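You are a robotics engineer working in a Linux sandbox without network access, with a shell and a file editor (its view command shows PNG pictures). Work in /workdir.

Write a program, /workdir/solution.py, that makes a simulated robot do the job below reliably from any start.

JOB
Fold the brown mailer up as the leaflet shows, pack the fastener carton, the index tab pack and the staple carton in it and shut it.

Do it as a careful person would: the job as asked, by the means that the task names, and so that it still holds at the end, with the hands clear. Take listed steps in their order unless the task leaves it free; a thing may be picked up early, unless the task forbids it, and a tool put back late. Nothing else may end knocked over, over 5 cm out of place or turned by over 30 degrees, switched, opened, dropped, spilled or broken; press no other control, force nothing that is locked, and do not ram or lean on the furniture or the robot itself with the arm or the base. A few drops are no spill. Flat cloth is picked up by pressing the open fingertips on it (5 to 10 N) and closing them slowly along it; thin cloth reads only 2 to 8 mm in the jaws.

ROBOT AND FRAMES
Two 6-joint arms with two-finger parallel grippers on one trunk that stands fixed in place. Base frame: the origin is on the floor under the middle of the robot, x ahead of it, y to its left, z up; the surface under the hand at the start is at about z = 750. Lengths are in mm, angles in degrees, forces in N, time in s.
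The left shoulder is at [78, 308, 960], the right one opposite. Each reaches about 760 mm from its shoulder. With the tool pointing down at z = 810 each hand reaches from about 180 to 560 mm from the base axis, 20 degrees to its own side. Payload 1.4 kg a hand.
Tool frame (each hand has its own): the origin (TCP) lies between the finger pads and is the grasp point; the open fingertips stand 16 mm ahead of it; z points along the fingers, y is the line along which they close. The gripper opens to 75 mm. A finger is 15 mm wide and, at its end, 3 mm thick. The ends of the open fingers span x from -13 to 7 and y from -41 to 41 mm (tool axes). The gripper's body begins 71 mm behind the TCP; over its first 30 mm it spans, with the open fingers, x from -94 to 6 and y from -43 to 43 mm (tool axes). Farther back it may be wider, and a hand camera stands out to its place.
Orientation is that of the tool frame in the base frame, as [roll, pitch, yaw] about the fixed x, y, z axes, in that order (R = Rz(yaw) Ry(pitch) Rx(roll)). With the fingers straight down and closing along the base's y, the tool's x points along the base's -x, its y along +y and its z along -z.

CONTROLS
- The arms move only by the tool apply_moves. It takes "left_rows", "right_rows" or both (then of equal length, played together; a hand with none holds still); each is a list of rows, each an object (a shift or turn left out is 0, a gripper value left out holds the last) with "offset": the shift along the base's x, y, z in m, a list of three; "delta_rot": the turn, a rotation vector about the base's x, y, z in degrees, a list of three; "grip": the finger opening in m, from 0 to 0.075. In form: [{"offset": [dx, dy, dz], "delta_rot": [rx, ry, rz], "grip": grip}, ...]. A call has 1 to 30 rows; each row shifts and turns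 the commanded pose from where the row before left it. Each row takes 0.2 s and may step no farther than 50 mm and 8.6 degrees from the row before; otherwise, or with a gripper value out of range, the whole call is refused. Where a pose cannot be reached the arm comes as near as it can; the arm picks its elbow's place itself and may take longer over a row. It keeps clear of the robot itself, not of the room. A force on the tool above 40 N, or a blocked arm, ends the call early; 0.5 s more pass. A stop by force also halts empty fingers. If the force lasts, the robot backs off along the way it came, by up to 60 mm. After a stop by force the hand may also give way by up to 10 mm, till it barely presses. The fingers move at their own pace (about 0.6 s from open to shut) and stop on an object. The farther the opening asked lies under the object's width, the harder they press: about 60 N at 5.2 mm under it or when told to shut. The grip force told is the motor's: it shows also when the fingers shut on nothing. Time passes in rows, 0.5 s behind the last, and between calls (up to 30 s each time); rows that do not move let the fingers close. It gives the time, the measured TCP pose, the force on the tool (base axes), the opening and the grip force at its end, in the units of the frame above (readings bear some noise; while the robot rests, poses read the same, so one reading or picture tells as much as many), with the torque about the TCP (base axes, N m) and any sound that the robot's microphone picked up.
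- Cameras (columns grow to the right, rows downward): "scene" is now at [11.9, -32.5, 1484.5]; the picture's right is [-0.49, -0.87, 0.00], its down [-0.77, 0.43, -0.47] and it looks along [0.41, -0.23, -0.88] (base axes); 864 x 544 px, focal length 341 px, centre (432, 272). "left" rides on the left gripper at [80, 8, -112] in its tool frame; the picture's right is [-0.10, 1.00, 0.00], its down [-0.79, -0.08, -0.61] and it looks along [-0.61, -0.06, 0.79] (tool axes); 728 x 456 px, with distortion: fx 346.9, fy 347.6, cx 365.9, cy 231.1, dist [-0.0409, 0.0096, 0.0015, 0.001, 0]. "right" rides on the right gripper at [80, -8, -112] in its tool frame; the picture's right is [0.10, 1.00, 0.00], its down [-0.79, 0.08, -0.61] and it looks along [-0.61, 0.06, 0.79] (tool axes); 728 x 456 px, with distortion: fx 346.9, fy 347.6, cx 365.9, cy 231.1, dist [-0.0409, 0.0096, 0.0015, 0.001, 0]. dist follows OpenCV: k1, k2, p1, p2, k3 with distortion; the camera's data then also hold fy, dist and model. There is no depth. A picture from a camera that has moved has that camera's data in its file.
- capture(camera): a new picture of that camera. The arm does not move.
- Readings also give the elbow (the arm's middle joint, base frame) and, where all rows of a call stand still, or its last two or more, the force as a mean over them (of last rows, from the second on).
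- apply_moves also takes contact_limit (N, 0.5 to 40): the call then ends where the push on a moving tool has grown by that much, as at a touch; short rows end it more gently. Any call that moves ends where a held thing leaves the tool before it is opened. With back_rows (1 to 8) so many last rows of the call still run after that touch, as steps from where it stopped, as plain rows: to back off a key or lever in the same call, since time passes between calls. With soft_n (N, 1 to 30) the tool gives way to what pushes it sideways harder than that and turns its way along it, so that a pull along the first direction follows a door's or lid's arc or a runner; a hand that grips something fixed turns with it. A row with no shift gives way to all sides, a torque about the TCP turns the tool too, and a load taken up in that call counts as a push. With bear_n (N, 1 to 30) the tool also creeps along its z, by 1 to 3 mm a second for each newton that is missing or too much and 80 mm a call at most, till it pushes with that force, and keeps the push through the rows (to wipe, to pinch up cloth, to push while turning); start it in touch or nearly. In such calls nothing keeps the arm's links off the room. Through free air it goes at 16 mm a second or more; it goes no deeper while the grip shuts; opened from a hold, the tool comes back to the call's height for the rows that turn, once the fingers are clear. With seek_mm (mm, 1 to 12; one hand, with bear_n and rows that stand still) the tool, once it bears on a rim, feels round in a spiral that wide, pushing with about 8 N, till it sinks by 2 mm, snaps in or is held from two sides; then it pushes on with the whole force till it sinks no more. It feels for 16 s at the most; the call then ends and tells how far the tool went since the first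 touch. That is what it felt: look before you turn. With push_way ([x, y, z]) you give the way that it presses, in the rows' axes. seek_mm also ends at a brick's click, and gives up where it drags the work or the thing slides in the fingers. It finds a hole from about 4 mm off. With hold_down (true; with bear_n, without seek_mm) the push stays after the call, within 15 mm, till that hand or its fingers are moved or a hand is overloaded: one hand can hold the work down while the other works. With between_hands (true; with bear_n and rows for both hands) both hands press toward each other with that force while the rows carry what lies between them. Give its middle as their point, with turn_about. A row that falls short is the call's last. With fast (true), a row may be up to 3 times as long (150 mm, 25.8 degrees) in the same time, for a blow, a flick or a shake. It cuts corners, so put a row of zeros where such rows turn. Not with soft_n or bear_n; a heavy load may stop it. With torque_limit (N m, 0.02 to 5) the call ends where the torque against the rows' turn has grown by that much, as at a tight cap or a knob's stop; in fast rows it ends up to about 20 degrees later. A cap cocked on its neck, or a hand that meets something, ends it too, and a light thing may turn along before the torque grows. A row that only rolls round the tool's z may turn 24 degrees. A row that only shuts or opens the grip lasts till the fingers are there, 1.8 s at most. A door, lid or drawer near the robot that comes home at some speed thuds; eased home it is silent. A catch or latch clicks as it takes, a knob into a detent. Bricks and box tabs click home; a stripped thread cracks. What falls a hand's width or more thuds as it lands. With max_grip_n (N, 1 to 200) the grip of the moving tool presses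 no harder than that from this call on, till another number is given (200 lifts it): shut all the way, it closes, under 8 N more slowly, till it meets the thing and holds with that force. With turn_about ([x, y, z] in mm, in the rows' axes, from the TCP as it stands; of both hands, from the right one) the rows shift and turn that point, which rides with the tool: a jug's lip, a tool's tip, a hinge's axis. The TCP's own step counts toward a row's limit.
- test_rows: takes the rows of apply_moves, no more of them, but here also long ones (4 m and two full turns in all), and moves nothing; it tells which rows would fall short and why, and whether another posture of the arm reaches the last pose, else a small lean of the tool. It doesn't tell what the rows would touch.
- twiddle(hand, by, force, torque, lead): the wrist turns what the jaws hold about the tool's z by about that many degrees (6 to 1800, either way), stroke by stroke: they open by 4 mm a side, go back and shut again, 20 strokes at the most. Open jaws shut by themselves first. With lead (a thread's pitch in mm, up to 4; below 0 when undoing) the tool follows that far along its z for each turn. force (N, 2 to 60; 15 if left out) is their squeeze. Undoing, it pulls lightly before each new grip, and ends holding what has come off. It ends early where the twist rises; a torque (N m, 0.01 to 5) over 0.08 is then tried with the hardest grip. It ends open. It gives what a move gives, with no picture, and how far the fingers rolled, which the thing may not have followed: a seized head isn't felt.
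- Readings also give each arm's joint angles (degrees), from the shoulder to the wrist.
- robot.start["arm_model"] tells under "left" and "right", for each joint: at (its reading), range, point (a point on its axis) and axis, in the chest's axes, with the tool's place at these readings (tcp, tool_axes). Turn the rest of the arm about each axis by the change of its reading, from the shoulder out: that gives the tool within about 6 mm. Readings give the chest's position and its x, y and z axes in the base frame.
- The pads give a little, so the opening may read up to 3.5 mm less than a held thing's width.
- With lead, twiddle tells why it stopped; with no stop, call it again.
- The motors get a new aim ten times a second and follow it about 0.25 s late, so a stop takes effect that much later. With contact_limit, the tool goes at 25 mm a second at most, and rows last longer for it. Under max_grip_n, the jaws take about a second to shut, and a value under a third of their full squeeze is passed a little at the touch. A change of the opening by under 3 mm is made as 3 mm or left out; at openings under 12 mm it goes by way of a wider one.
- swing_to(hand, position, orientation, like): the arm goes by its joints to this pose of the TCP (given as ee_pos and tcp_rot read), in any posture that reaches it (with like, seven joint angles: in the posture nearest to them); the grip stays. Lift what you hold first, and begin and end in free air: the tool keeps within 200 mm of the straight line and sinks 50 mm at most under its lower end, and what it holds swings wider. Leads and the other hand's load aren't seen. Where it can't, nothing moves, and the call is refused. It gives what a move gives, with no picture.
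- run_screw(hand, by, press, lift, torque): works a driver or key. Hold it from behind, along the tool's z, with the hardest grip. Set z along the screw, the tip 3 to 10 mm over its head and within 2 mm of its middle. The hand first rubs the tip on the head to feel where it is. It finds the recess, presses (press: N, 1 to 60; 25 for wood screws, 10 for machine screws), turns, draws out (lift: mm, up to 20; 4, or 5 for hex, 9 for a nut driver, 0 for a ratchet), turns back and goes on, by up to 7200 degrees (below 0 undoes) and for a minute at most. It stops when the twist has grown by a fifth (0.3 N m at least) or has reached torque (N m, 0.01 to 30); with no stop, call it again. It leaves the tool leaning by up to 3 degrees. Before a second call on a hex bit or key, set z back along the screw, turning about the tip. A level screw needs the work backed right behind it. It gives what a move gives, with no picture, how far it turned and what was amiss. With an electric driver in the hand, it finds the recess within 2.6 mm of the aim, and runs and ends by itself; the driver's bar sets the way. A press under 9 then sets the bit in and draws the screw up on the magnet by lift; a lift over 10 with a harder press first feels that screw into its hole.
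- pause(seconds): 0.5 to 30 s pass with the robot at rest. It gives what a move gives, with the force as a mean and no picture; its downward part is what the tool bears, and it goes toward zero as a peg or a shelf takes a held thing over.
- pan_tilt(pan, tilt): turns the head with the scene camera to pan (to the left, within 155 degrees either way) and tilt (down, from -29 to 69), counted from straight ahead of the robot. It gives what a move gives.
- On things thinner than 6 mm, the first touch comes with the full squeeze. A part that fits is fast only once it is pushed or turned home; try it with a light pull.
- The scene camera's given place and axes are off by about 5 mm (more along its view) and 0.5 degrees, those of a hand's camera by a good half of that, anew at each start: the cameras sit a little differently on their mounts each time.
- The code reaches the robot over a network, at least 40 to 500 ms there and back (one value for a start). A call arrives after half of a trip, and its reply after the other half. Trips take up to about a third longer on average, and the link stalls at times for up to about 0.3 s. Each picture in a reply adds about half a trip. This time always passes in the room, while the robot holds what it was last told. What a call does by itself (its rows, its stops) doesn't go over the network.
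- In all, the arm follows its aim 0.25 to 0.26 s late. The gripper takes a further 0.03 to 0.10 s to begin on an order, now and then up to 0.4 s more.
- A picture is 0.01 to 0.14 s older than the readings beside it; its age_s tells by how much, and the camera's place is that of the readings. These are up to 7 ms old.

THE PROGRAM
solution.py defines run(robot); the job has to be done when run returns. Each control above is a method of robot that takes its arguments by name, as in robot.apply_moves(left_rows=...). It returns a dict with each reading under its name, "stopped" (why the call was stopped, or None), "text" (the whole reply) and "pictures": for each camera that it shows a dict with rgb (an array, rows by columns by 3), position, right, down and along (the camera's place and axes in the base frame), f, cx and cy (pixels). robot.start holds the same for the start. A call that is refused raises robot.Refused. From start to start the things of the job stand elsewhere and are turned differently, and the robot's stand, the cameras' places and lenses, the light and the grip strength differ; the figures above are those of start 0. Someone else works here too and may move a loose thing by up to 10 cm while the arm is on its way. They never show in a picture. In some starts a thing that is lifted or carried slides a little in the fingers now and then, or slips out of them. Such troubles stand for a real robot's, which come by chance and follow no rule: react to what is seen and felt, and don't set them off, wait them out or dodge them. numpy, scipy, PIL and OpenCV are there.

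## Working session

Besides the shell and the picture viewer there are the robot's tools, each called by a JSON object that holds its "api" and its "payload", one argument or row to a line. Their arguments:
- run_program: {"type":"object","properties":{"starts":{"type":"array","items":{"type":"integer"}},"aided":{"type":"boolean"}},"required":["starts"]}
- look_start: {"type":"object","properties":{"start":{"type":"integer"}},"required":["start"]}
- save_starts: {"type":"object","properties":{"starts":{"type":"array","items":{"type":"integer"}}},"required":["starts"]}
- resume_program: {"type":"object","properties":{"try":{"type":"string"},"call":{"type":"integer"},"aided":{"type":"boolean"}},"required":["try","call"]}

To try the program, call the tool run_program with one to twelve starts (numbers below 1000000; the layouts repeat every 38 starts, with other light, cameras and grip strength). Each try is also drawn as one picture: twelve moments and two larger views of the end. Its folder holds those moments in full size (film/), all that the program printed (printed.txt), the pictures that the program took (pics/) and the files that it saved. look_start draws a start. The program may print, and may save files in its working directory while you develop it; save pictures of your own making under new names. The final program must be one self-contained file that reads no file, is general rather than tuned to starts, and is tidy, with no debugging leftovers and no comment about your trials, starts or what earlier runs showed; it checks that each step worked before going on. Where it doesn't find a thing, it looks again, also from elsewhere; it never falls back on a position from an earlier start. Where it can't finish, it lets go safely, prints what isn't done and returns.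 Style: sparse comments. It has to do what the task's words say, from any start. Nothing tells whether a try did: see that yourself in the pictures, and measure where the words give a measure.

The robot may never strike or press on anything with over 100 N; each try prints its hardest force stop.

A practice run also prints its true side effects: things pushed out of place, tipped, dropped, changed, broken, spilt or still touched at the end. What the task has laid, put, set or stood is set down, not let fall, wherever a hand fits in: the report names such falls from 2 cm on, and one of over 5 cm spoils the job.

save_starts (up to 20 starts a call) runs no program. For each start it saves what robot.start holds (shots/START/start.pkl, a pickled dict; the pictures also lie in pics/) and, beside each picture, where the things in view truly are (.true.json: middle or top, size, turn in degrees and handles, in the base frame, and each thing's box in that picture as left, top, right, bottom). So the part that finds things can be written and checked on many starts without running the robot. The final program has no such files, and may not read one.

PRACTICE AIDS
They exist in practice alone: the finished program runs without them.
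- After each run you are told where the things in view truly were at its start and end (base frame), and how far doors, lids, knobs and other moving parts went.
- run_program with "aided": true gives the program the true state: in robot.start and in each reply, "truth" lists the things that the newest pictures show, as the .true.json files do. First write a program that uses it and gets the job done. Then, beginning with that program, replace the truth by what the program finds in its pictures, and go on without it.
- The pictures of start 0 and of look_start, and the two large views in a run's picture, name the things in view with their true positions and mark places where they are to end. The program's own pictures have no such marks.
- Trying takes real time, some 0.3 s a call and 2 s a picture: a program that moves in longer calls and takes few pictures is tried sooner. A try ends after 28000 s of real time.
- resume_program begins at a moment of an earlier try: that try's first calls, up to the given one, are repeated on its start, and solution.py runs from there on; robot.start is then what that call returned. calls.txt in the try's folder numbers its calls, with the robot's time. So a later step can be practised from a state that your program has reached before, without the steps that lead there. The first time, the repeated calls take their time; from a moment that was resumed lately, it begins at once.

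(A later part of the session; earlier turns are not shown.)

```bash
cd /workdir; ls; wc -l src/*.py dev/*.py; cat src/a_base.py
```

```text
dev
old
pics
runs
shots
solution.py
src
start0
  227 src/a_base.py
   63 src/b_box.py
  203 src/c_cam.py
  175 src/d_rig.py
   78 src/dbg.py
  263 src/e_job.py
   69 dev/blank.py
   60 dev/bot.py
    9 dev/calres.py
    7 dev/f1.py
    7 dev/f_drag.py
   93 dev/fake.py
   24 dev/geo.py
   19 dev/grip.py
   19 dev/kin.py
   68 dev/lib.py
   24 dev/plan1.py
   20 dev/probe1.py
   38 dev/probe3.py
   14 dev/probe4.py
   16 dev/show.py
   22 dev/stiff.py
   33 dev/t1.py
   23 dev/t2.py
   33 dev/t3.py
   12 dev/t4.py
   16 dev/tab.py
   17 dev/tops.py
   26 dev/vis.py
 1678 total
import numpy as np
import cv2
from scipy.optimize import least_squares
from scipy.spatial.transform import Rotation

HANDS = ('left', 'right')
TABLE = 750.0
CARD = 2.7


class Trouble(Exception):
    """A step did not work."""


# ---------------------------------------------------------------- geometry

def vec(*a):
    return np.array(a, float)


def unit(v):
    return np.asarray(v, float) / np.linalg.norm(v)


def sind(a):
    return np.sin(np.radians(a))


def cosd(a):
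    return np.cos(np.radians(a))


def wrap(a):
    return (a + 180) % 360 - 180


def rx(a):
    c, s = cosd(a), sind(a)
    return np.array([[1, 0, 0], [0, c, -s], [0, s, c]])


def ry(a):
    c, s = cosd(a), sind(a)
    return np.array([[c, 0, s], [0, 1, 0], [-s, 0, c]])


def rz(a):
    c, s = cosd(a), sind(a)
    return np.array([[c, -s, 0], [s, c, 0], [0, 0, 1]])


def to_rotvec(R):
    return Rotation.from_matrix(R).as_rotvec(degrees=True)


def from_rotvec(w):
    return Rotation.from_rotvec(w, degrees=True).as_matrix()


def frame(p=(0, 0, 0), R=np.eye(3)):
    T = np.eye(4)
    T[:3, :3], T[:3, 3] = R, p
    return T


def inv(T):
    return frame(-T[:3, :3].T @ T[:3, 3], T[:3, :3].T)


def apply(T, P):
    return np.asarray(P, float) @ T[:3, :3].T + T[:3, 3]


def flat(x, y, yaw, z=TABLE):
    return frame((x, y, z), rz(yaw))


def yaw_of(T):
    return np.degrees(np.arctan2(T[1, 0], T[0, 0]))


def gap(A, B):
    """Distance (mm) and angle (degrees) between two frames."""
    c = (np.trace(A[:3, :3].T @ B[:3, :3]) - 1) / 2
    return np.linalg.norm(A[:3, 3] - B[:3, 3]), np.degrees(np.arccos(np.clip(c, -1, 1)))


def blend(A, B, t, about=(0, 0, 0)):
    R = from_rotvec(t * to_rotvec(B[:3, :3] @ A[:3, :3].T)) @ A[:3, :3]
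    return frame((1 - t) * apply(A, about) + t * apply(B, about) - R @ vec(*about), R)


def shifted(T, d):
    return frame(T[:3, 3] + d, T[:3, :3])


# ---------------------------------------------------------------- arm and hand

LIMITS = np.array([[-148, 173], [-88, 118], [24, 175], [-88, 88], [2, 178], [-118, 118]], float)
STIFFNESS = vec(80, 80, 80, 10, 10, 10)
MIRROR = np.diag([1., -1, 1, 1])
SHOULDER = vec(60, -300, 960)
FLANGE = np.array([[0, 0, 1.], [0, 1, 0], [-1, 0, 0]])
DOWN = np.diag([-1., 1, -1])
TIP = vec(6, 0, 16)
# Sections of a finger: z, x of its back edge, thickness. Its straight edge lies at x = 6.5.
FIN = [(16, -3, 3), (3, -16, 5), (-13, -32, 7.5), (-26, -45, 13), (-37, -60, 17.5), (-45, -94, 21),
       (-53, -94, 24), (-70, -94, 24)]


def forward(hand, q):
    R = rz(q[0])
    p = SHOULDER + R @ vec(20, 0, 0)
    for turn, link in ((q[1], (0, 0, 264)), (q[2] - 90, (245, 0, 60)), (q[3], (74, 0, 0))):
        R = R @ ry(turn)
        p = p + R @ vec(*link)
    R = R @ rz(90 - q[4]) @ rx(q[5])
    T = frame(p + R @ vec(166.3, 0, -44), R @ FLANGE)
    return MIRROR @ T @ MIRROR if hand == 'left' else T


def inverse(hand, T):
    """Joint angles for a tool pose; out of reach, the elbow's angle comes out under its limit."""
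    if hand == 'left':
        T = MIRROR @ T @ MIRROR
    R = T[:3, :3]
    w = T[:3, 3] - 166.3 * R[:, 2] - 44 * R[:, 0] - SHOULDER
    q1 = np.degrees(np.arctan2(w[1], w[0]))
    M = rz(-q1) @ R @ FLANGE.T
    q5 = np.degrees(np.arccos(np.clip(M[1, 0], -1, 1)))
    pitch = np.degrees(np.arctan2(-M[2, 0], M[0, 0]))
    N = rz(q5 - 90) @ ry(-pitch) @ M
    q6 = np.degrees(np.arctan2(N[2, 1], N[1, 1]))
    x, z = np.hypot(w[0], w[1]) - 20 - 74 * cosd(pitch), w[2] + 74 * sind(pitch)
    fore = np.hypot(245, 60)
    c = (x * x + z * z - 264 ** 2 - fore ** 2) / (2 * 264 * fore)
    bend = np.arccos(np.clip(c, -1, 1))
    q2 = np.degrees(np.arctan2(x, z) - np.arctan2(fore * np.sin(bend), 264 + fore * np.cos(bend)))
    q3 = np.degrees(bend + np.arctan2(60, 245)) - 100 * max(c - 1, 0)
    return vec(q1, q2, q3, wrap(pitch - q2 - q3 + 90), q5, q6)


def give(hand, q, force, point):
    """How far the soft joints' commands must lie off for a point of the tool to push with a force."""
    if not np.any(force):
        return np.zeros(6)
    p = apply(forward(hand, q), point)
    lever = np.array([apply(forward(hand, q + e), point) - p for e in .01 * np.eye(6)]) / np.radians(.01)
    return np.degrees(lever @ force / 1000 / STIFFNESS)


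def slack(q):
    return min((q - LIMITS[:, 0]).min(), (LIMITS[:, 1] - q).min())


def camera_mount(hand):
    s = 1 if hand == 'left' else -1
    along, right = unit((-80, -8 * s, 104)), unit((-8 * s, 80, 0))
    return frame((80, 7.85 * s, -111), np.c_[right, np.cross(along, right), along])


def hand_solids(opening):
    solids = []
    for s in (1, -1):
        rings = [np.array([(x, s * (opening / 2 + y), z) for x in (back, 6.5) for y in (0, thick)])
                 for z, back, thick in FIN]
        solids += [np.vstack(pair) for pair in zip(rings, rings[1:])]
    return solids + [np.array([(x, y, z) for x in (-94, 6) for y in (-43, 43) for z in (-65, -85)], float)]


def heading(hand, p):
    return np.degrees(np.arctan2(p[1] - (300 if hand == 'left' else -300), p[0] - 60))


def leaning(hand, p, lean=0, roll=0, point=(0, 0, 0)):
    """A point of the tool at p, the fingers leant away from the shoulder and rolled about their own axis."""
    R = rz(heading(hand, p)) @ ry(-lean) @ DOWN @ rz(roll)
    return frame(p - R @ vec(*point), R)


def stance(tu, tv, spin):
    """Fingers down with their sloping backs toward the azimuth spin, then tipped toward (tu, tv), in degrees."""
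    return from_rotvec((tv, -tu, 0)) @ rz(spin) @ DOWN


class Arm:
    """What is known of one arm: its joints' offsets, play and friction, and its camera's seat."""
    PLAY = vec(.3, .05, 0, .1, .18, .08)

    def __init__(self, hand, reply):
        self.hand = hand
        self.offset = np.zeros(6)
        self.mount = camera_mount(hand)
        self.lag = {1: vec(.5, .9, 1.1, 1.3, 1., .9), -1: vec(.55, 1.9, 1.2, 1.3, 1.1, 1.)}
        self.way = np.zeros(6)
        self.read(reply)
        self.command = self.reading
        self.aim = self.q.copy()
        self.grip = self.opening
        self.push = np.zeros(3)
        self.point = vec(2, 0, 16)

    def read(self, reply):
        h = self.hand
        self.reading = frame(reply[h + '_ee_pos'],
                             Rotation.from_euler('xyz', reply[h + '_tcp_rot'], degrees=True).as_matrix())
        self.q = inverse(h, self.reading)
        self.opening = reply[h + '_opening']
        self.force = vec(*reply[h + '_contact_force'])

    def true_joints(self, q):
        return q + self.offset - self.PLAY * self.way

    @property
    def pose(self):
        return forward(self.hand, self.true_joints(self.q))

    @property
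    def goal(self):
        return forward(self.hand, self.aim + self.offset)

    def joints_for(self, T):
        return inverse(self.hand, T) - self.offset

    def lead(self, way):
        """How far each joint's command has to run ahead of it."""
        return way * (np.where(way > 0, self.lag[1], self.lag[-1]) + self.PLAY)
```

```bash
cd /workdir; cat src/b_box.py src/d_rig.py
```

```text
from a_base import *


# ---------------------------------------------------------------- the mailer
# Its frame: u to the right, v to the back, the origin under the middle of its base.

def arc(centre, r, a0, a1, n=5):
    return [(centre[0] + r * cosd(a), centre[1] + r * sind(a)) for a in np.linspace(a0, a1, n)]


def mirrored(points):
    return [(-u, v) for u, v in points[::-1]]


SIDE = {1: 'right', -1: 'left'}
EAR = [(89.9, 60.5), (140, 61), (143.3, 64.5), (143.3, 109), (118, 123.7), (89.9, 124.3)]
WING = [(82, 128), (92, 130.5), (105, 136.5), (118, 147), (130, 160), (142, 177), (142, 209), (82, 231)]
FLAP = [(78, 237.8)] + arc((62, 283.9), 16, 0, 90)


class Panel:
    """A stiff piece of the blank; it folds up about a line that lies `far` along `out`."""

    def __init__(self, parent, out, far, outline):
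        self.parent, self.outline = parent, np.array(outline, float)
        self.out = vec(*out, 0)
        self.pivot = self.out * far + vec(0, 0, CARD / 2)

    def fold(self, angle):
        R = from_rotvec(angle * np.cross(self.out, (0, 0, 1)))
        return frame(self.pivot - R @ self.pivot, R)


def panels():
    def box(u0, u1, v0, v1):
        return [(u0, v0), (u1, v0), (u1, v1), (u0, v1)]

    found = {'base': Panel(None, (0, 1), 0, box(-93.2, 93.2, -57.5, 57.5)),
             'front': Panel('base', (0, -1), 57.5, box(-89.9, 89.9, -126.2, -57.5)),
             'back': Panel('base', (0, 1), 57.5, box(-89.9, 89.9, 57.5, 126.6)),
             'lid': Panel('back', (0, 1), 126.6, box(-82, 82, 126.6, 237.8)),
             'flap': Panel('lid', (0, 1), 237.8, FLAP + mirrored(FLAP))}
    for s, side in SIDE.items():
        for name, parent, far, outline in (
                ('front ear', 'front', 89.9, [(u, -v) for u, v in EAR[::-1]]),
                ('back ear', 'back', 89.9, EAR),
                ('wing', 'lid', 82, WING),
                ('outer', 'base', 93.2, box(93.2, 162.3, -59, 59)),
                ('top', side + ' outer', 162.3, box(162.3, 169.1, -54.5, 54.5)),
                ('inner', side + ' top', 169.1, [(169.1, -54.5), (234.5, -52.5), (234.5, 52.5), (169.1, 54.5)])):
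            found[f'{side} {name}'] = Panel(parent, (s, 0), far, outline if s > 0 else mirrored(outline))
    return found


PANELS = panels()


def placed(folds, name):
    """The frame that takes a panel from its place in the flat blank to where the folds put it."""
    panel = PANELS[name]
    if panel.parent is None:
        return np.eye(4)
    return placed(folds, panel.parent) @ panel.fold(folds.get(name, 0))
from c_cam import *


# ---------------------------------------------------------------- moving the arms

class To:
    """A place on a hand's way: the tool's pose, the opening, the push (N) and the speed (mm a second)."""

    def __init__(self, T, grip=None, push=(0, 0, 0), speed=120):
        self.T, self.grip, self.push, self.speed = T, grip, vec(*push), speed


def route(A, stops, about):
    rows = []
    for B in stops:
        grip = A.grip if B.grip is None else B.grip
        pace = B.speed / 5
        far = np.linalg.norm(apply(B.T, about) - apply(A.T, about))
        n = int(np.ceil(max(1, far / pace, gap(A.T, B.T)[1] / min(7, pace / 1.5), abs(grip - A.grip) / max(pace, 12),
                            np.linalg.norm(B.push - A.push) / max(pace / 2, 2.5))))
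        rows += [To(blend(A.T, B.T, t, about), A.grip + (grip - A.grip) * t, A.push + (B.push - A.push) * t)
                 for t in np.arange(1, n + 1) / n]
        A = rows[-1]
    return rows


class Rig:
    def __init__(self, robot):
        self.robot = robot
        self.arms = {h: Arm(h, robot.start) for h in HANDS}
        self.heard = []
        self.sightings = []
        self.tips = []
        self.scene_error = np.eye(4)

    def call(self, name, **args):
        return getattr(self.robot, name)(**args)

    def here(self, hand):
        arm = self.arms[hand]
        return To(arm.goal, arm.grip, arm.push)

    def play(self, paths, free=False, **how):
        """Plays rows of (true pose, grip) with each joint led by its friction."""
        n = max(map(len, paths.values()))
        plans = {}
        for h, path in paths.items():
            arm = self.arms[h]
            aim, way, plan = arm.aim, arm.way, []
            for row in path + path[-1:] * (n - len(path)):
                q = arm.joints_for(row.T)
                if slack(q) < -1:
                    raise Trouble(f'the {h} arm cannot reach {row.T[:3, 3].round()} {q.round()}')
                way = np.clip(way + (q - aim) / .12, -1, 1)
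                aim = q
                plan.append((aim, way, row.grip, row.push))
            plans[h] = plan
        self.send(plans, **how)
        if free:
            for h in paths:
                arm = self.arms[h]
                for way in (1, -1):
                    short = np.clip((arm.aim + arm.PLAY * way - arm.q) * way, -.6, .6)
                    arm.lag[way] += .3 * short * (arm.way == way)

    def send(self, plans, **how):
        rows = {h: [] for h in plans}
        for step in zip(*plans.values()):
            targets = {}
            for h, (aim, way, _, push) in zip(plans, step):
                arm = self.arms[h]
                q = aim + arm.lead(way) + give(h, aim + arm.offset, push, arm.point)
                q = np.clip(q, LIMITS[:, 0] + (1, 1, -4, .5, .5, .5), LIMITS[:, 1] - .5)
                targets[h] = forward(h, q)
            parts = int(max(np.ceil(max(np.divide(gap(self.arms[h].command, T), (49, 8.4)))) for h, T in targets.items()))
            parts = max(parts, 1)
            for h, (aim, way, grip, push) in zip(plans, step):
                arm = self.arms[h]
                row = {'offset': ((targets[h][:3, 3] - arm.command[:3, 3]) / parts / 1000).tolist(),
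                       'delta_rot': (to_rotvec(targets[h][:3, :3] @ arm.command[:3, :3].T) / parts).tolist(),
                       'grip': float(np.clip(grip, 0, 75)) / 1000}
                rows[h] += [row] * parts
                arm.command, arm.aim, arm.way, arm.grip, arm.push = targets[h], aim, way, grip, push
        total = len(rows[h])
        for a in range(0, total, 30):
            reply = self.call('apply_moves', **{h + '_rows': r[a:a + 30] for h, r in rows.items()}, **how)
            self.take(reply)
            if reply['stopped'] or 'out of reach' in reply['text']:
                raise Trouble(f"the arm was stopped ({reply['stopped'] or 'out of reach'})")

    def take(self, reply):
        for arm in self.arms.values():
            arm.read(reply)

    def move(self, hand, *stops, free=False, **how):
        self.play({hand: route(self.here(hand), stops, self.arms[hand].point)}, free, **how)

    def both(self, stops, **how):
        self.play({h: route(self.here(h), s, self.arms[h].point) for h, s in stops.items()}, **how)

    def swing(self, goals):
        """Takes hands through free air by their joints; goals holds a (pose, grip) for each."""
        paths = {}
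        for h, (T, grip) in goals.items():
            arm = self.arms[h]
            q = arm.joints_for(T)
            n = int(np.ceil(max(np.abs(q - arm.aim).max() / 5, gap(arm.goal, T)[0] / 32, 1))) + 2
            ease = np.linspace(0, 1, n + 1)[1:]
            ease = .5 * ease + .25 * (1 - np.cos(np.pi * ease))
            paths[h] = [To(forward(h, arm.aim + (q - arm.aim) * t + arm.offset), arm.grip if grip is None else grip)
                        for t in ease]
            paths[h].append(paths[h][-1])
        self.play(paths, free=True)

    def settle(self, *hands, within=1.2, tries=3):
        """Nudges joints that have stuck short of their aim or slid past it."""
        for _ in range(tries):
            plans = {}
            for h in hands:
                arm = self.arms[h]
                if gap(arm.pose, arm.goal)[0] < within:
                    continue
                miss = arm.aim + arm.offset - arm.true_joints(arm.q)
                way = np.where(np.abs(miss) > .12, np.sign(miss), arm.way)
                for s in (1, -1):
                    arm.lag[s] += (arm.way == s) * np.where(way == s, .8, .4) * np.clip(miss * s, -.6, .6)
                plans[h] = [(arm.aim, way, arm.grip, arm.push)] * 2
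            if not plans:
                return
            self.send(plans)

    def look(self, name):
        view = View(name, self.call('capture', camera=name)['pictures'][name])
        if name == 'scene':
            view.T = view.told @ self.scene_error
            return view
        arm = self.arms[name]
        view.q = inverse(name, view.told @ inv(camera_mount(name))) - arm.PLAY * arm.way
        view.T = forward(name, view.q + arm.offset) @ arm.mount
        view.hide(hand_solids(arm.opening), 12, arm.mount)
        return view

    def calibrate(self, guesses):
        """Fits the joints' offsets, the cameras' seats and each place of the blank to all sightings."""
        def unpack(x):
            offsets, seats = {}, {}
            for h, k in zip(HANDS, (0, 12)):
                mount = camera_mount(h)
                offsets[h] = x[k:k + 6]
                seats[h] = frame(mount[:3, 3] + x[k + 6:k + 9], from_rotvec(x[k + 9:k + 12]) @ mount[:3, :3])
            blanks = [flat(M[0, 3] + d[0], M[1, 3] + d[1], yaw_of(M) + d[2])
                      for M, d in zip(guesses, x[24:].reshape(-1, 3))]
            return blanks, offsets, seats

        spread = np.r_[np.tile([1.2, 1, 1, 3, 2.5, 2.5, 3, 3, 3, .4, .4, .4], 2), np.tile([7, 7, .6], len(guesses))]

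        def residuals(x):
            blanks, offsets, seats = unpack(x)
            r = [x / spread]
            for h, q, T, k in self.sightings:
                E = inv(forward(h, q + offsets[h])) @ blanks[k] @ T @ inv(seats[h])
                r += [E[:3, 3] / .8, to_rotvec(E[:3, :3]) / .25]
            for view, tip, uv in self.tips:
                r.append((view.project(tip, seats[view.name]) - uv) / .7)
            return np.concatenate(r)

        fit = least_squares(residuals, 0 * spread, loss='soft_l1', max_nfev=25)
        blanks, offsets, seats = unpack(fit.x)
        for h, arm in self.arms.items():
            arm.offset, arm.mount = offsets[h], seats[h]
        self.misfit = np.percentile(np.abs(fit.fun[len(spread):]), 80)
        return blanks[-1]

    def wait(self, seconds):
        self.take(self.call('pause', seconds=seconds))
```

```bash
cd /workdir; cat src/e_job.py src/dbg.py solution.py
```

```text
from d_rig import *


# ---------------------------------------------------------------- the job

PARK = {'left': leaning('left', (250, 450, 960)), 'right': leaning('right', (250, -450, 960))}
OTHER = {'left': 'right', 'right': 'left'}
SET_TIME = 8


def reach_of(hand, p):
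    return np.hypot(p[0] - 60, p[1] - (300 if hand == 'left' else -300))


def at_ease(hand, T):
    q = inverse(hand, T)
    return slack(q) > 10 and q[2] > 54


def lean_for(hand, p, least=0, roll=0):
    """The least lean at which a hand's fingertips get to p with the joints well off their stops."""
    return next((a for a in range(least, 40, 2) if at_ease(hand, leaning(hand, p, a, roll, TIP))), 40)


class Job:
    def __init__(self, rig):
        self.rig = rig
        self.M = np.eye(4)
        self.folds = {}
        self.places = []

    def note(self, tag, *cams):
        pass

    def to(self, hand, p, pose, grip=None, push=(0, 0, 0), speed=120):
        """A stop for the hand's working point, all in the mailer's frame."""
        R = stance(*pose) if len(pose) == 3 and np.ndim(pose) == 1 else pose
        T = self.M @ frame(vec(*p) - R @ self.rig.arms[hand].point, R)
        return To(T, grip, self.M[:3, :3] @ vec(*push), speed)

    def where(self, hand):
        arm = self.rig.arms[hand]
        return apply(inv(self.M) @ arm.pose, arm.point)

    def park(self, *hands):
        self.rig.swing({h: (PARK[h], None) for h in hands})

    def rise(self, *hands, by=90):
        arms = self.rig.arms
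        self.rig.both({h: [To(arms[h].goal, speed=40), To(shifted(arms[h].goal, (0, 0, by)))] for h in hands})

    # ------------------------------------------------------------ finding and placing the blank

    def find_blank(self):
        for pan in (-15, -35, 5):
            self.rig.take(self.rig.call('pan_tilt', pan=pan, tilt=60))
            view = self.rig.look('scene')
            seen, agreed = fit_blank(view, spot_blank(view), (8, 5, 3, 2))
            if agreed > .7:
                X = view.T @ inv(seen)
                return flat(X[0, 3], X[1, 3], yaw_of(X)), view, seen
        raise Trouble('the flat mailer is nowhere to be seen')

    def survey(self):
        """Finds the blank and uses it as a target to calibrate both arms."""
        rig = self.rig
        for _ in range(3):
            M, view, seen = self.find_blank()
            kept = len(rig.sightings), len(rig.tips), len(self.places)
            X = view.told @ inv(seen)
            self.places.append(flat(X[0, 3], X[1, 3], yaw_of(X)))
            for h in HANDS:
                for back, up, lean, roll in ((40, 115, 10, 0), (10, 60, 24, 55), (10, 60, 10, -55), (30, 50, 34, 0)):
                    p = M[:3, 3] + rz(heading(h, M[:3, 3])) @ vec(-back, 0, up)
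                    p[0] = max(p[0], 330)
                    while not at_ease(h, leaning(h, p, lean_for(h, p, lean, roll), roll, TIP)) and reach_of(h, p) > 400:
                        p = p + rz(heading(h, p)) @ vec(-8, 0, 2)
                    rig.swing({h: (leaning(h, p, lean_for(h, p, lean, roll), roll, TIP), 75)})
                    shot = rig.look(h)
                    T, agreed = fit_blank(shot, M, (24, 20, 16, 12, 8, 5, 3, 3), rough=True)
                    if agreed > .6:
                        rig.sightings.append((h, shot.q, T, len(self.places) - 1))
                        rig.tips += [(shot, tip, uv) for tip, uv in find_fingertips(shot, rig.arms[h].opening)]
                        M = rig.calibrate(self.places)
                self.park(h)
            _, again, still = self.find_blank()
            counts = [sum(s[0] == h for s in rig.sightings[kept[0]:]) for h in HANDS]
            self.note(f'survey {counts} {rig.misfit:.2f} {M[:2, 3]} {yaw_of(M):.1f}')
            if min(counts) >= 3 and gap(view.told @ inv(seen), again.told @ inv(still))[0] < 8 and rig.misfit < 2:
                rig.scene_error = inv(again.told) @ M @ still
                self.M = M
                return
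            del rig.sightings[kept[0]:], rig.tips[kept[1]:], self.places[kept[2]:]
        raise Trouble('the mailer could not be measured')

    def workplace(self):
        """Where the blank is folded: clear of the goods board and short of the leaflet."""
        view = self.rig.look('scene')
        xs, ys = np.arange(600, 900, 3.), np.arange(-380, -80, 3.)
        top = view.from_above(flat(0, 0, 0), xs, ys)
        card = view.colour_at(apply(self.M, BLANK_FACE))
        white = ((top[..., 2] > 1.15 * card[2]) & (top[..., 2] > .78 * top[..., 0])).mean(0) > .08
        foot = xs[white.argmax()] if white.any() else xs[-1]
        self.note(f'leaflet {foot}')
        return flat(np.clip(foot - 312, 355, 410), -232, WORK_YAW)

    def drag(self, goal):
        """Slides the flat blank with one fingertip of each hand."""
        rig = self.rig
        n = int(max(gap(self.M, goal)[0] / 25, gap(self.M, goal)[1] / 6, 1)) + 1
        way = [blend(self.M, goal, t) for t in np.linspace(0, 1, n + 1)]
        spots = [(s * u, v, CARD) for s in (1, -1) for u, v in
                 ((70, -95), (70, -30), (70, 30), (70, 90), (60, 160), (50, 265), (115, -85), (115, 85), (110, 188),
                  (130, -35), (130, 35), (205, -30), (205, 30))]
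        tracks = np.array([apply(T, spots) for T in way])
        nearest = np.array([T[0, 3] - 60 for T in way])[:, None]
        ease = {h: np.minimum(np.minimum(620 - reach_of(h, tracks.T).T, reach_of(h, tracks.T).T - 230),
                              2 * (tracks[..., 0] - np.maximum(nearest, 250)) + 40).min(0) for h in HANDS}
        apart = tracks[:, :, None] - tracks[:, None]
        score = np.minimum(np.minimum(ease['left'][:, None], ease['right'][None]),
                           np.minimum(np.linalg.norm(apart[0], axis=-1) - 230, apart[..., 1].min(0) - 110))
        chosen = dict(zip(HANDS, np.unravel_index(score.argmax(), score.shape)))
        self.note(f'drag {[spots[k] for k in chosen.values()]} {score.max():.0f}')
        stops = {}
        for h, k in chosen.items():
            track = tracks[:, k]
            rig.arms[h].point = TIP
            lean = max(lean_for(h, p, 8) for p in track)
            poses = [leaning(h, p, lean, 0, TIP) for p in track]
            pull = [2.7 * unit(d + 1e-6) + (0, 0, -9) for d in np.diff(track, axis=0)]
            stops[h] = ([To(shifted(poses[0], (0, 0, 12))), To(poses[0], speed=25), To(poses[0], push=(0, 0, -9), speed=30)],
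                        [To(poses[0], push=pull[0])] + [To(T, push=f, speed=200) for T, f in zip(poses[1:], pull)])
        rig.swing({h: (shifted(s[0][0].T, (0, 0, 50)), 0) for h, s in stops.items()})
        rig.both({h: s[0] for h, s in stops.items()})
        rig.play({h: [To(blend(A.T, B.T, t, rig.arms[h].point), 0, B.push) for A, B in zip(s[1][:1] + s[1], s[1])
                      for t in (.34, .67, 1)] for h, s in stops.items()})
        for _ in range(8):
            short = {h: (apply(a.goal, TIP) - apply(a.pose, TIP)) * (1, 1, 0) for h, a in rig.arms.items()}
            self.note(f'short {list(short.values())}')
            if max(map(np.linalg.norm, short.values())) < 4:
                break
            rig.play({h: [To(a.goal, 0, a.push + .1 * np.clip(short[h], -7, 7))] * 2 for h, a in rig.arms.items()})
        rig.both({h: [To(a.pose, push=(0, 0, -9), speed=30)] for h, a in rig.arms.items()})
        self.rise(*HANDS, by=60)
        self.park(*HANDS)

    def place_blank(self):
        self.survey()
        goal = self.workplace()
        for _ in range(5):
            far, turned = gap(self.M, goal)
            if far < 9 and turned < 3:
                break
            self.drag(goal)
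            self.M = self.find_blank()[0]
            self.note(f'dragged {self.M[:2, 3]} {yaw_of(self.M):.1f}')
        else:
            raise Trouble('the blank does not follow the fingers')
        self.survey()

    # ------------------------------------------------------------ creasing on the table

    def spot(self, name, u, v, angle=None, z=0):
        """A point of a panel that is folded by an angle, and the way that its inner face looks."""
        T = placed(self.folds if angle is None else {**self.folds, name: angle}, name)
        return apply(T, (u, v, z)), T[:3, 2]

    def over(self, hand, stop, height):
        """Brings a hand through the air to above a stop."""
        arm = self.rig.arms[hand]
        top = TABLE + height
        here, there = apply(arm.goal, arm.point)[2], apply(stop.T, arm.point)[2]
        if here < top - 3:
            self.rig.move(hand, To(shifted(arm.goal, (0, 0, top - here))))
        self.rig.swing({hand: (shifted(stop.T, (0, 0, max(top - there, 0))), stop.grip)})

    def hold(self, hand, u, v, pose, force=18, height=60):
        """Pins the blank to the table with a shut hand."""
        self.rig.arms[hand].point = TIP
        self.over(hand, self.to(hand, (u, v, 0), pose, 0), height)
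        self.rig.move(hand, self.to(hand, (u, v, 12), pose), self.to(hand, (u, v, CARD), pose, speed=25),
                      self.to(hand, (u, v, CARD), pose, push=(0, 0, -force), speed=25))
        self.note(f'hold {hand}')

    def peel(self, hand, panel, edge, pose, force, angle):
        """Raises a panel off the table by the friction of a fingertip that presses on its cut edge."""
        rig, out, edge = self.rig, panel.out, vec(*edge, 0)
        R = stance(*pose)
        rig.arms[hand].point = vec(6 if R[2, 0] < 0 else -2, 20 * np.sign(R[:, 1] @ out), 16)
        lever = (edge - panel.pivot) @ out

        def tipped(a):
            return from_rotvec(a * np.cross((0, 0, 1), out)) @ R

        def pressing(a):
            T = panel.fold(a)
            push = T[:3, :3] @ (-force * out + (0, 0, min(a / 7, 1.4)))
            return self.to(hand, apply(T, edge), tipped(a / 2), push=push, speed=lever / 3)

        self.over(hand, self.to(hand, edge + 7 * out, R, 40), 75)
        rig.move(hand, self.to(hand, edge + 7 * out + (0, 0, 8), R, speed=70))
        rig.settle(hand)
        rig.move(hand, self.to(hand, edge + 6 * out, R, push=(0, 0, -2), speed=18),
                 self.to(hand, edge, R, push=(0, 0, -2), speed=18),
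                 self.to(hand, edge, R, push=-force * out + (0, 0, -1.5), speed=10))
        self.note('edge')
        rig.move(hand, *[pressing(a) for a in np.linspace(0, angle, 9)[1:]])
        self.note('peeled', 'scene')
        rig.move(hand, To(pressing(angle).T, speed=12), self.to(hand, edge + 9 * out + (0, 0, 10), tipped(17), speed=50))

    def sweep(self, hand, name, u, v, angles, pose, moment, z=0, speed=50):
        """Takes a fingertip round a panel's hinge, pushing on its outer face; pose depends on the angle."""
        lever = (vec(u, v, 0) - PANELS[name].pivot) @ PANELS[name].out
        stops = []
        for a, share in angles:
            p, inward = self.spot(name, u, v, a, z)
            stops.append(self.to(hand, p, pose(a), push=share * moment / lever * inward, speed=speed))
        self.rig.move(hand, *stops)

    def crease(self, hand, name, u, v, start, pose, moment, z=0, most=165):
        """Folds a panel nearly flat and holds it there, so that it springs back to about a right angle."""
        self.sweep(hand, name, u, v, [(a, 1) for a in np.linspace(start, most, 10)], pose, moment, z)
        self.folds[name] = most
        self.rig.wait(SET_TIME)
        self.note(f'flat {name}', 'scene')
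        self.sweep(hand, name, u, v, [(150, .8), (130, .5), (110, .2), (90, 0), (75, 0), (60, 0)], pose, moment, z)
        self.folds[name] = 95
        self.note(f'set {name}', 'scene')

    def crease_back_ear(self, s):
        hand, name, v = SIDE[s], SIDE[s] + ' back ear', 82
        self.peel(hand, PANELS[name], (s * 143.3, v), (-s * 10, 12, 90) if s > 0 else (14, 10, 90), 5, 40)
        self.folds[name] = 16

        def pose(a):
            return stance(-s * np.interp(a, (20, 165), (27, 27 if s > 0 else 35)), 15, 90)

        self.rig.move(hand, self.to(hand, (s * 148, v, 6), pose(20), speed=30), self.to(hand, (s * 136, v, 7), pose(20), speed=20))
        self.crease(hand, name, s * 128, v, 20, pose, 55)

    def crease_front_wall(self):
        """Peels the whole front half up about the back wall's crease to get a finger under the front wall."""
        rig, u = self.rig, 55
        self.peel('right', Panel(None, (0, -1), -57.5, []), (u, -126.2), (-10, 8, 180), 4.5, 30)
        self.note('let go', 'scene')

        def pose(a):
            return stance(-np.interp(a, (20, 165), (12, 20)), np.interp(a, (20, 165), (35, 25)), 180)

        rig.move('right', self.to('right', (u, -130, 6), pose(20), speed=30), self.to('right', (u, -113, 6), pose(20), speed=20))
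        self.note('wedged', 'scene')
        self.rise('left', by=35)
        self.note('rocked', 'scene')
        spot, lean = (-55, 30), (30, 10, 10)
        rig.move('left', self.to('left', (*spot, 35), lean), self.to('left', (*spot, 15), lean, speed=40))
        rig.both({'left': [self.to('left', (*spot, CARD), lean, speed=15), self.to('left', (*spot, CARD), lean, push=(0, 0, -22), speed=25)],
                  'right': [self.to('right', (u, -113, 7), pose(20), push=(0, 1.5, 2), speed=2)]})
        self.folds.update(front=18, back=12)
        self.note('pinned', 'scene')
        self.crease('right', 'front', u, -112, 20, pose, 150)


WORK_YAW = -65
import sys,pickle,os,time
from e_job import *
from PIL import Image
np.set_printoptions(precision=1,suppress=True,linewidth=200)
SHORT={'front wall':'F','back wall':'B','left front ear':'lfe','right front ear':'rfe','left back ear':'lbe','right back ear':'rbe','left outer wall':'lo','right outer wall':'ro','left wall top':'lt','right wall top':'rt','left inner wall':'li','right inner wall':'ri','lid':'L','left lid wing':'lw','right lid wing':'rw','tuck flap':'T'}
class DRig(Rig):
    n=0; now=0; full=False; truth={}; quiet=False
    def call(self,name,**args):
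        r=super().call(name,**args); self.n+=1; self.now=r.get('time_s',self.now)
        self.truth={t['name'].replace('brown mailer ',''):t for t in r.get('truth',[])}
        if name!='capture':
            odd=[l for l in r['text'].split('\n') if not l.startswith(('time_s','left_','right_','chest','head pan','left joints','right joints'))]
            if odd: print('   !!',self.n,*odd)
        return r
    def state(self):
        t=self.truth; m=t.get('brown mailer')
        s=' '.join(f"{v}={t[k]['now']:.1f}" for k,v in SHORT.items() if k in t and (abs(t[k]['now'])>.25 or self.full))
        return (f"M={m['centre'][0]:.0f},{m['centre'][1]:.0f},{m['centre'][2]:.0f} {m['yaw']:.0f} t{m['tilt']} " if m else '')+s
    def tell(self,tag,M=np.eye(4),hands=HANDS,cams=('scene',)):
        tr={}
        for c in cams:
            v=self.look(c); tr.update(self.truth); Image.fromarray(v.rgb).save(f'v_{self.n:03d}_{tag.replace(" ","_")}_{c}.jpg',quality=90)
        if cams: self.truth=tr
        s=''
        for h in hands:
            a=self.arms[h]; s+=f" {h[0]}: p={apply(inv(M),a.pose[:3,3])} e={M[:3,:3].T@(a.pose[:3,3]-a.goal[:3,3])} o={a.opening:.0f}"
        print(f'#{self.n} {self.now:.0f}s {tag}:',self.state(),s)
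    def save(self,name,**extra):
        d={k:v for k,v in self.__dict__.items() if k!='robot'}
        pickle.dump((d,extra),open(f'ck_{name}.pkl','wb')); print(f'== checkpoint {name} at call {self.n}')
    def load(self,run,name):
        d,extra=pickle.load(open(f'/workdir/runs/{run}/ck_{name}.pkl','rb')); self.__dict__.update(d)
        for a in self.arms.values(): a.__dict__.setdefault('push',np.zeros(3)); a.__dict__.setdefault('point',vec(2,0,16))
        return extra
def begin():
    sys.stdout=open('out.txt','w',buffering=1)
def tool(p,z,y,at=(0,0,0)):
    z=unit(z); y=unit(np.array(y,float)-z*(z@np.array(y,float))); R=np.c_[np.cross(y,z),y,z]
    return frame(np.array(p,float)-R@vec(*at),R)
def link_frames(hand,T):
    q=inverse(hand,T); R=rz(q[0]); p=SHOULDER+R@vec(20,0,0); F=[]
    for turn,link in ((q[1],(0,0,264)),(q[2]-90,(245,0,60)),(q[3],(74,0,0))):
        R=R@ry(turn); p=p+R@vec(*link); F.append(frame(p,R))
    F.append(frame(p,R@rz(90-q[4])))
    F=[MIRROR@f for f in F] if hand=='left' else F
    return np.array(F[:3]+[F[3]]+[T@MIRROR if hand=='left' else T])
_link,_sph=pickle.load(open('/workdir/dev/spheres.pkl','rb'))
def spheres(hand,T):
    f=link_frames(hand,T)[_link]; return np.einsum('kij,kj->ki',f[:,:3,:3],_sph[:,:3])+f[:,:3,3]
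def clear(L,R):
    A,B=spheres('left',L),spheres('right',R)
    return (np.linalg.norm(A[:,None]-B[None],axis=-1)-_sph[:,3][:,None]-_sph[:,3][None]).min()
def room(hand,T):
    s=spheres(hand,T); r=_sph[:,3]; use=_link>=2
    box=np.hypot(np.maximum(s[:,0]-160,0),np.maximum(s[:,2]-885,0))-r
    cyl=np.hypot(s[:,0]-60,s[:,1]-(300 if hand=='left' else -300))-r-62
    return min(box[use].min(),cyl[use].min())

class DJob(Job):
    def note(self,tag,*cams):
        rig=self.rig; tr=dict(rig.truth)
        for c in cams:
            v=rig.look(c); tr.update(rig.truth); Image.fromarray(v.rgb).save(f'v_{rig.n:03d}_{tag.split()[0]}_{c}.jpg',quality=90)
        rig.truth=tr
        s=''
        for h in HANDS:
            p=self.where(h)
            if np.hypot(*p[:2])<330 and p[2]<190: s+=f" {h[0].upper()}{p}"+(f"o{rig.arms[h].opening:.0f}")
        print(f'#{rig.n} {rig.now:.0f}s {tag}:',rig.state(),s)
    def save(self,name):
        for v,_,_ in self.rig.tips: v.rgb=v.soft=v.hidden=None
        self.rig.save(name,**{k:v for k,v in self.__dict__.items() if k!='rig'})
    def load(self,run,name):
        self.__dict__.update(self.rig.load(run,name))
def start(robot,run=None,name=None):
    begin(); job=DJob(DRig(robot))
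    if run: job.load(run,name)
    return job
import sys; sys.path.insert(0,'/workdir/src')
from dbg import *
def run(robot):
    job=start(robot); job.park(*HANDS); job.place_blank(); job.note('placed','scene'); job.save('placed')
```

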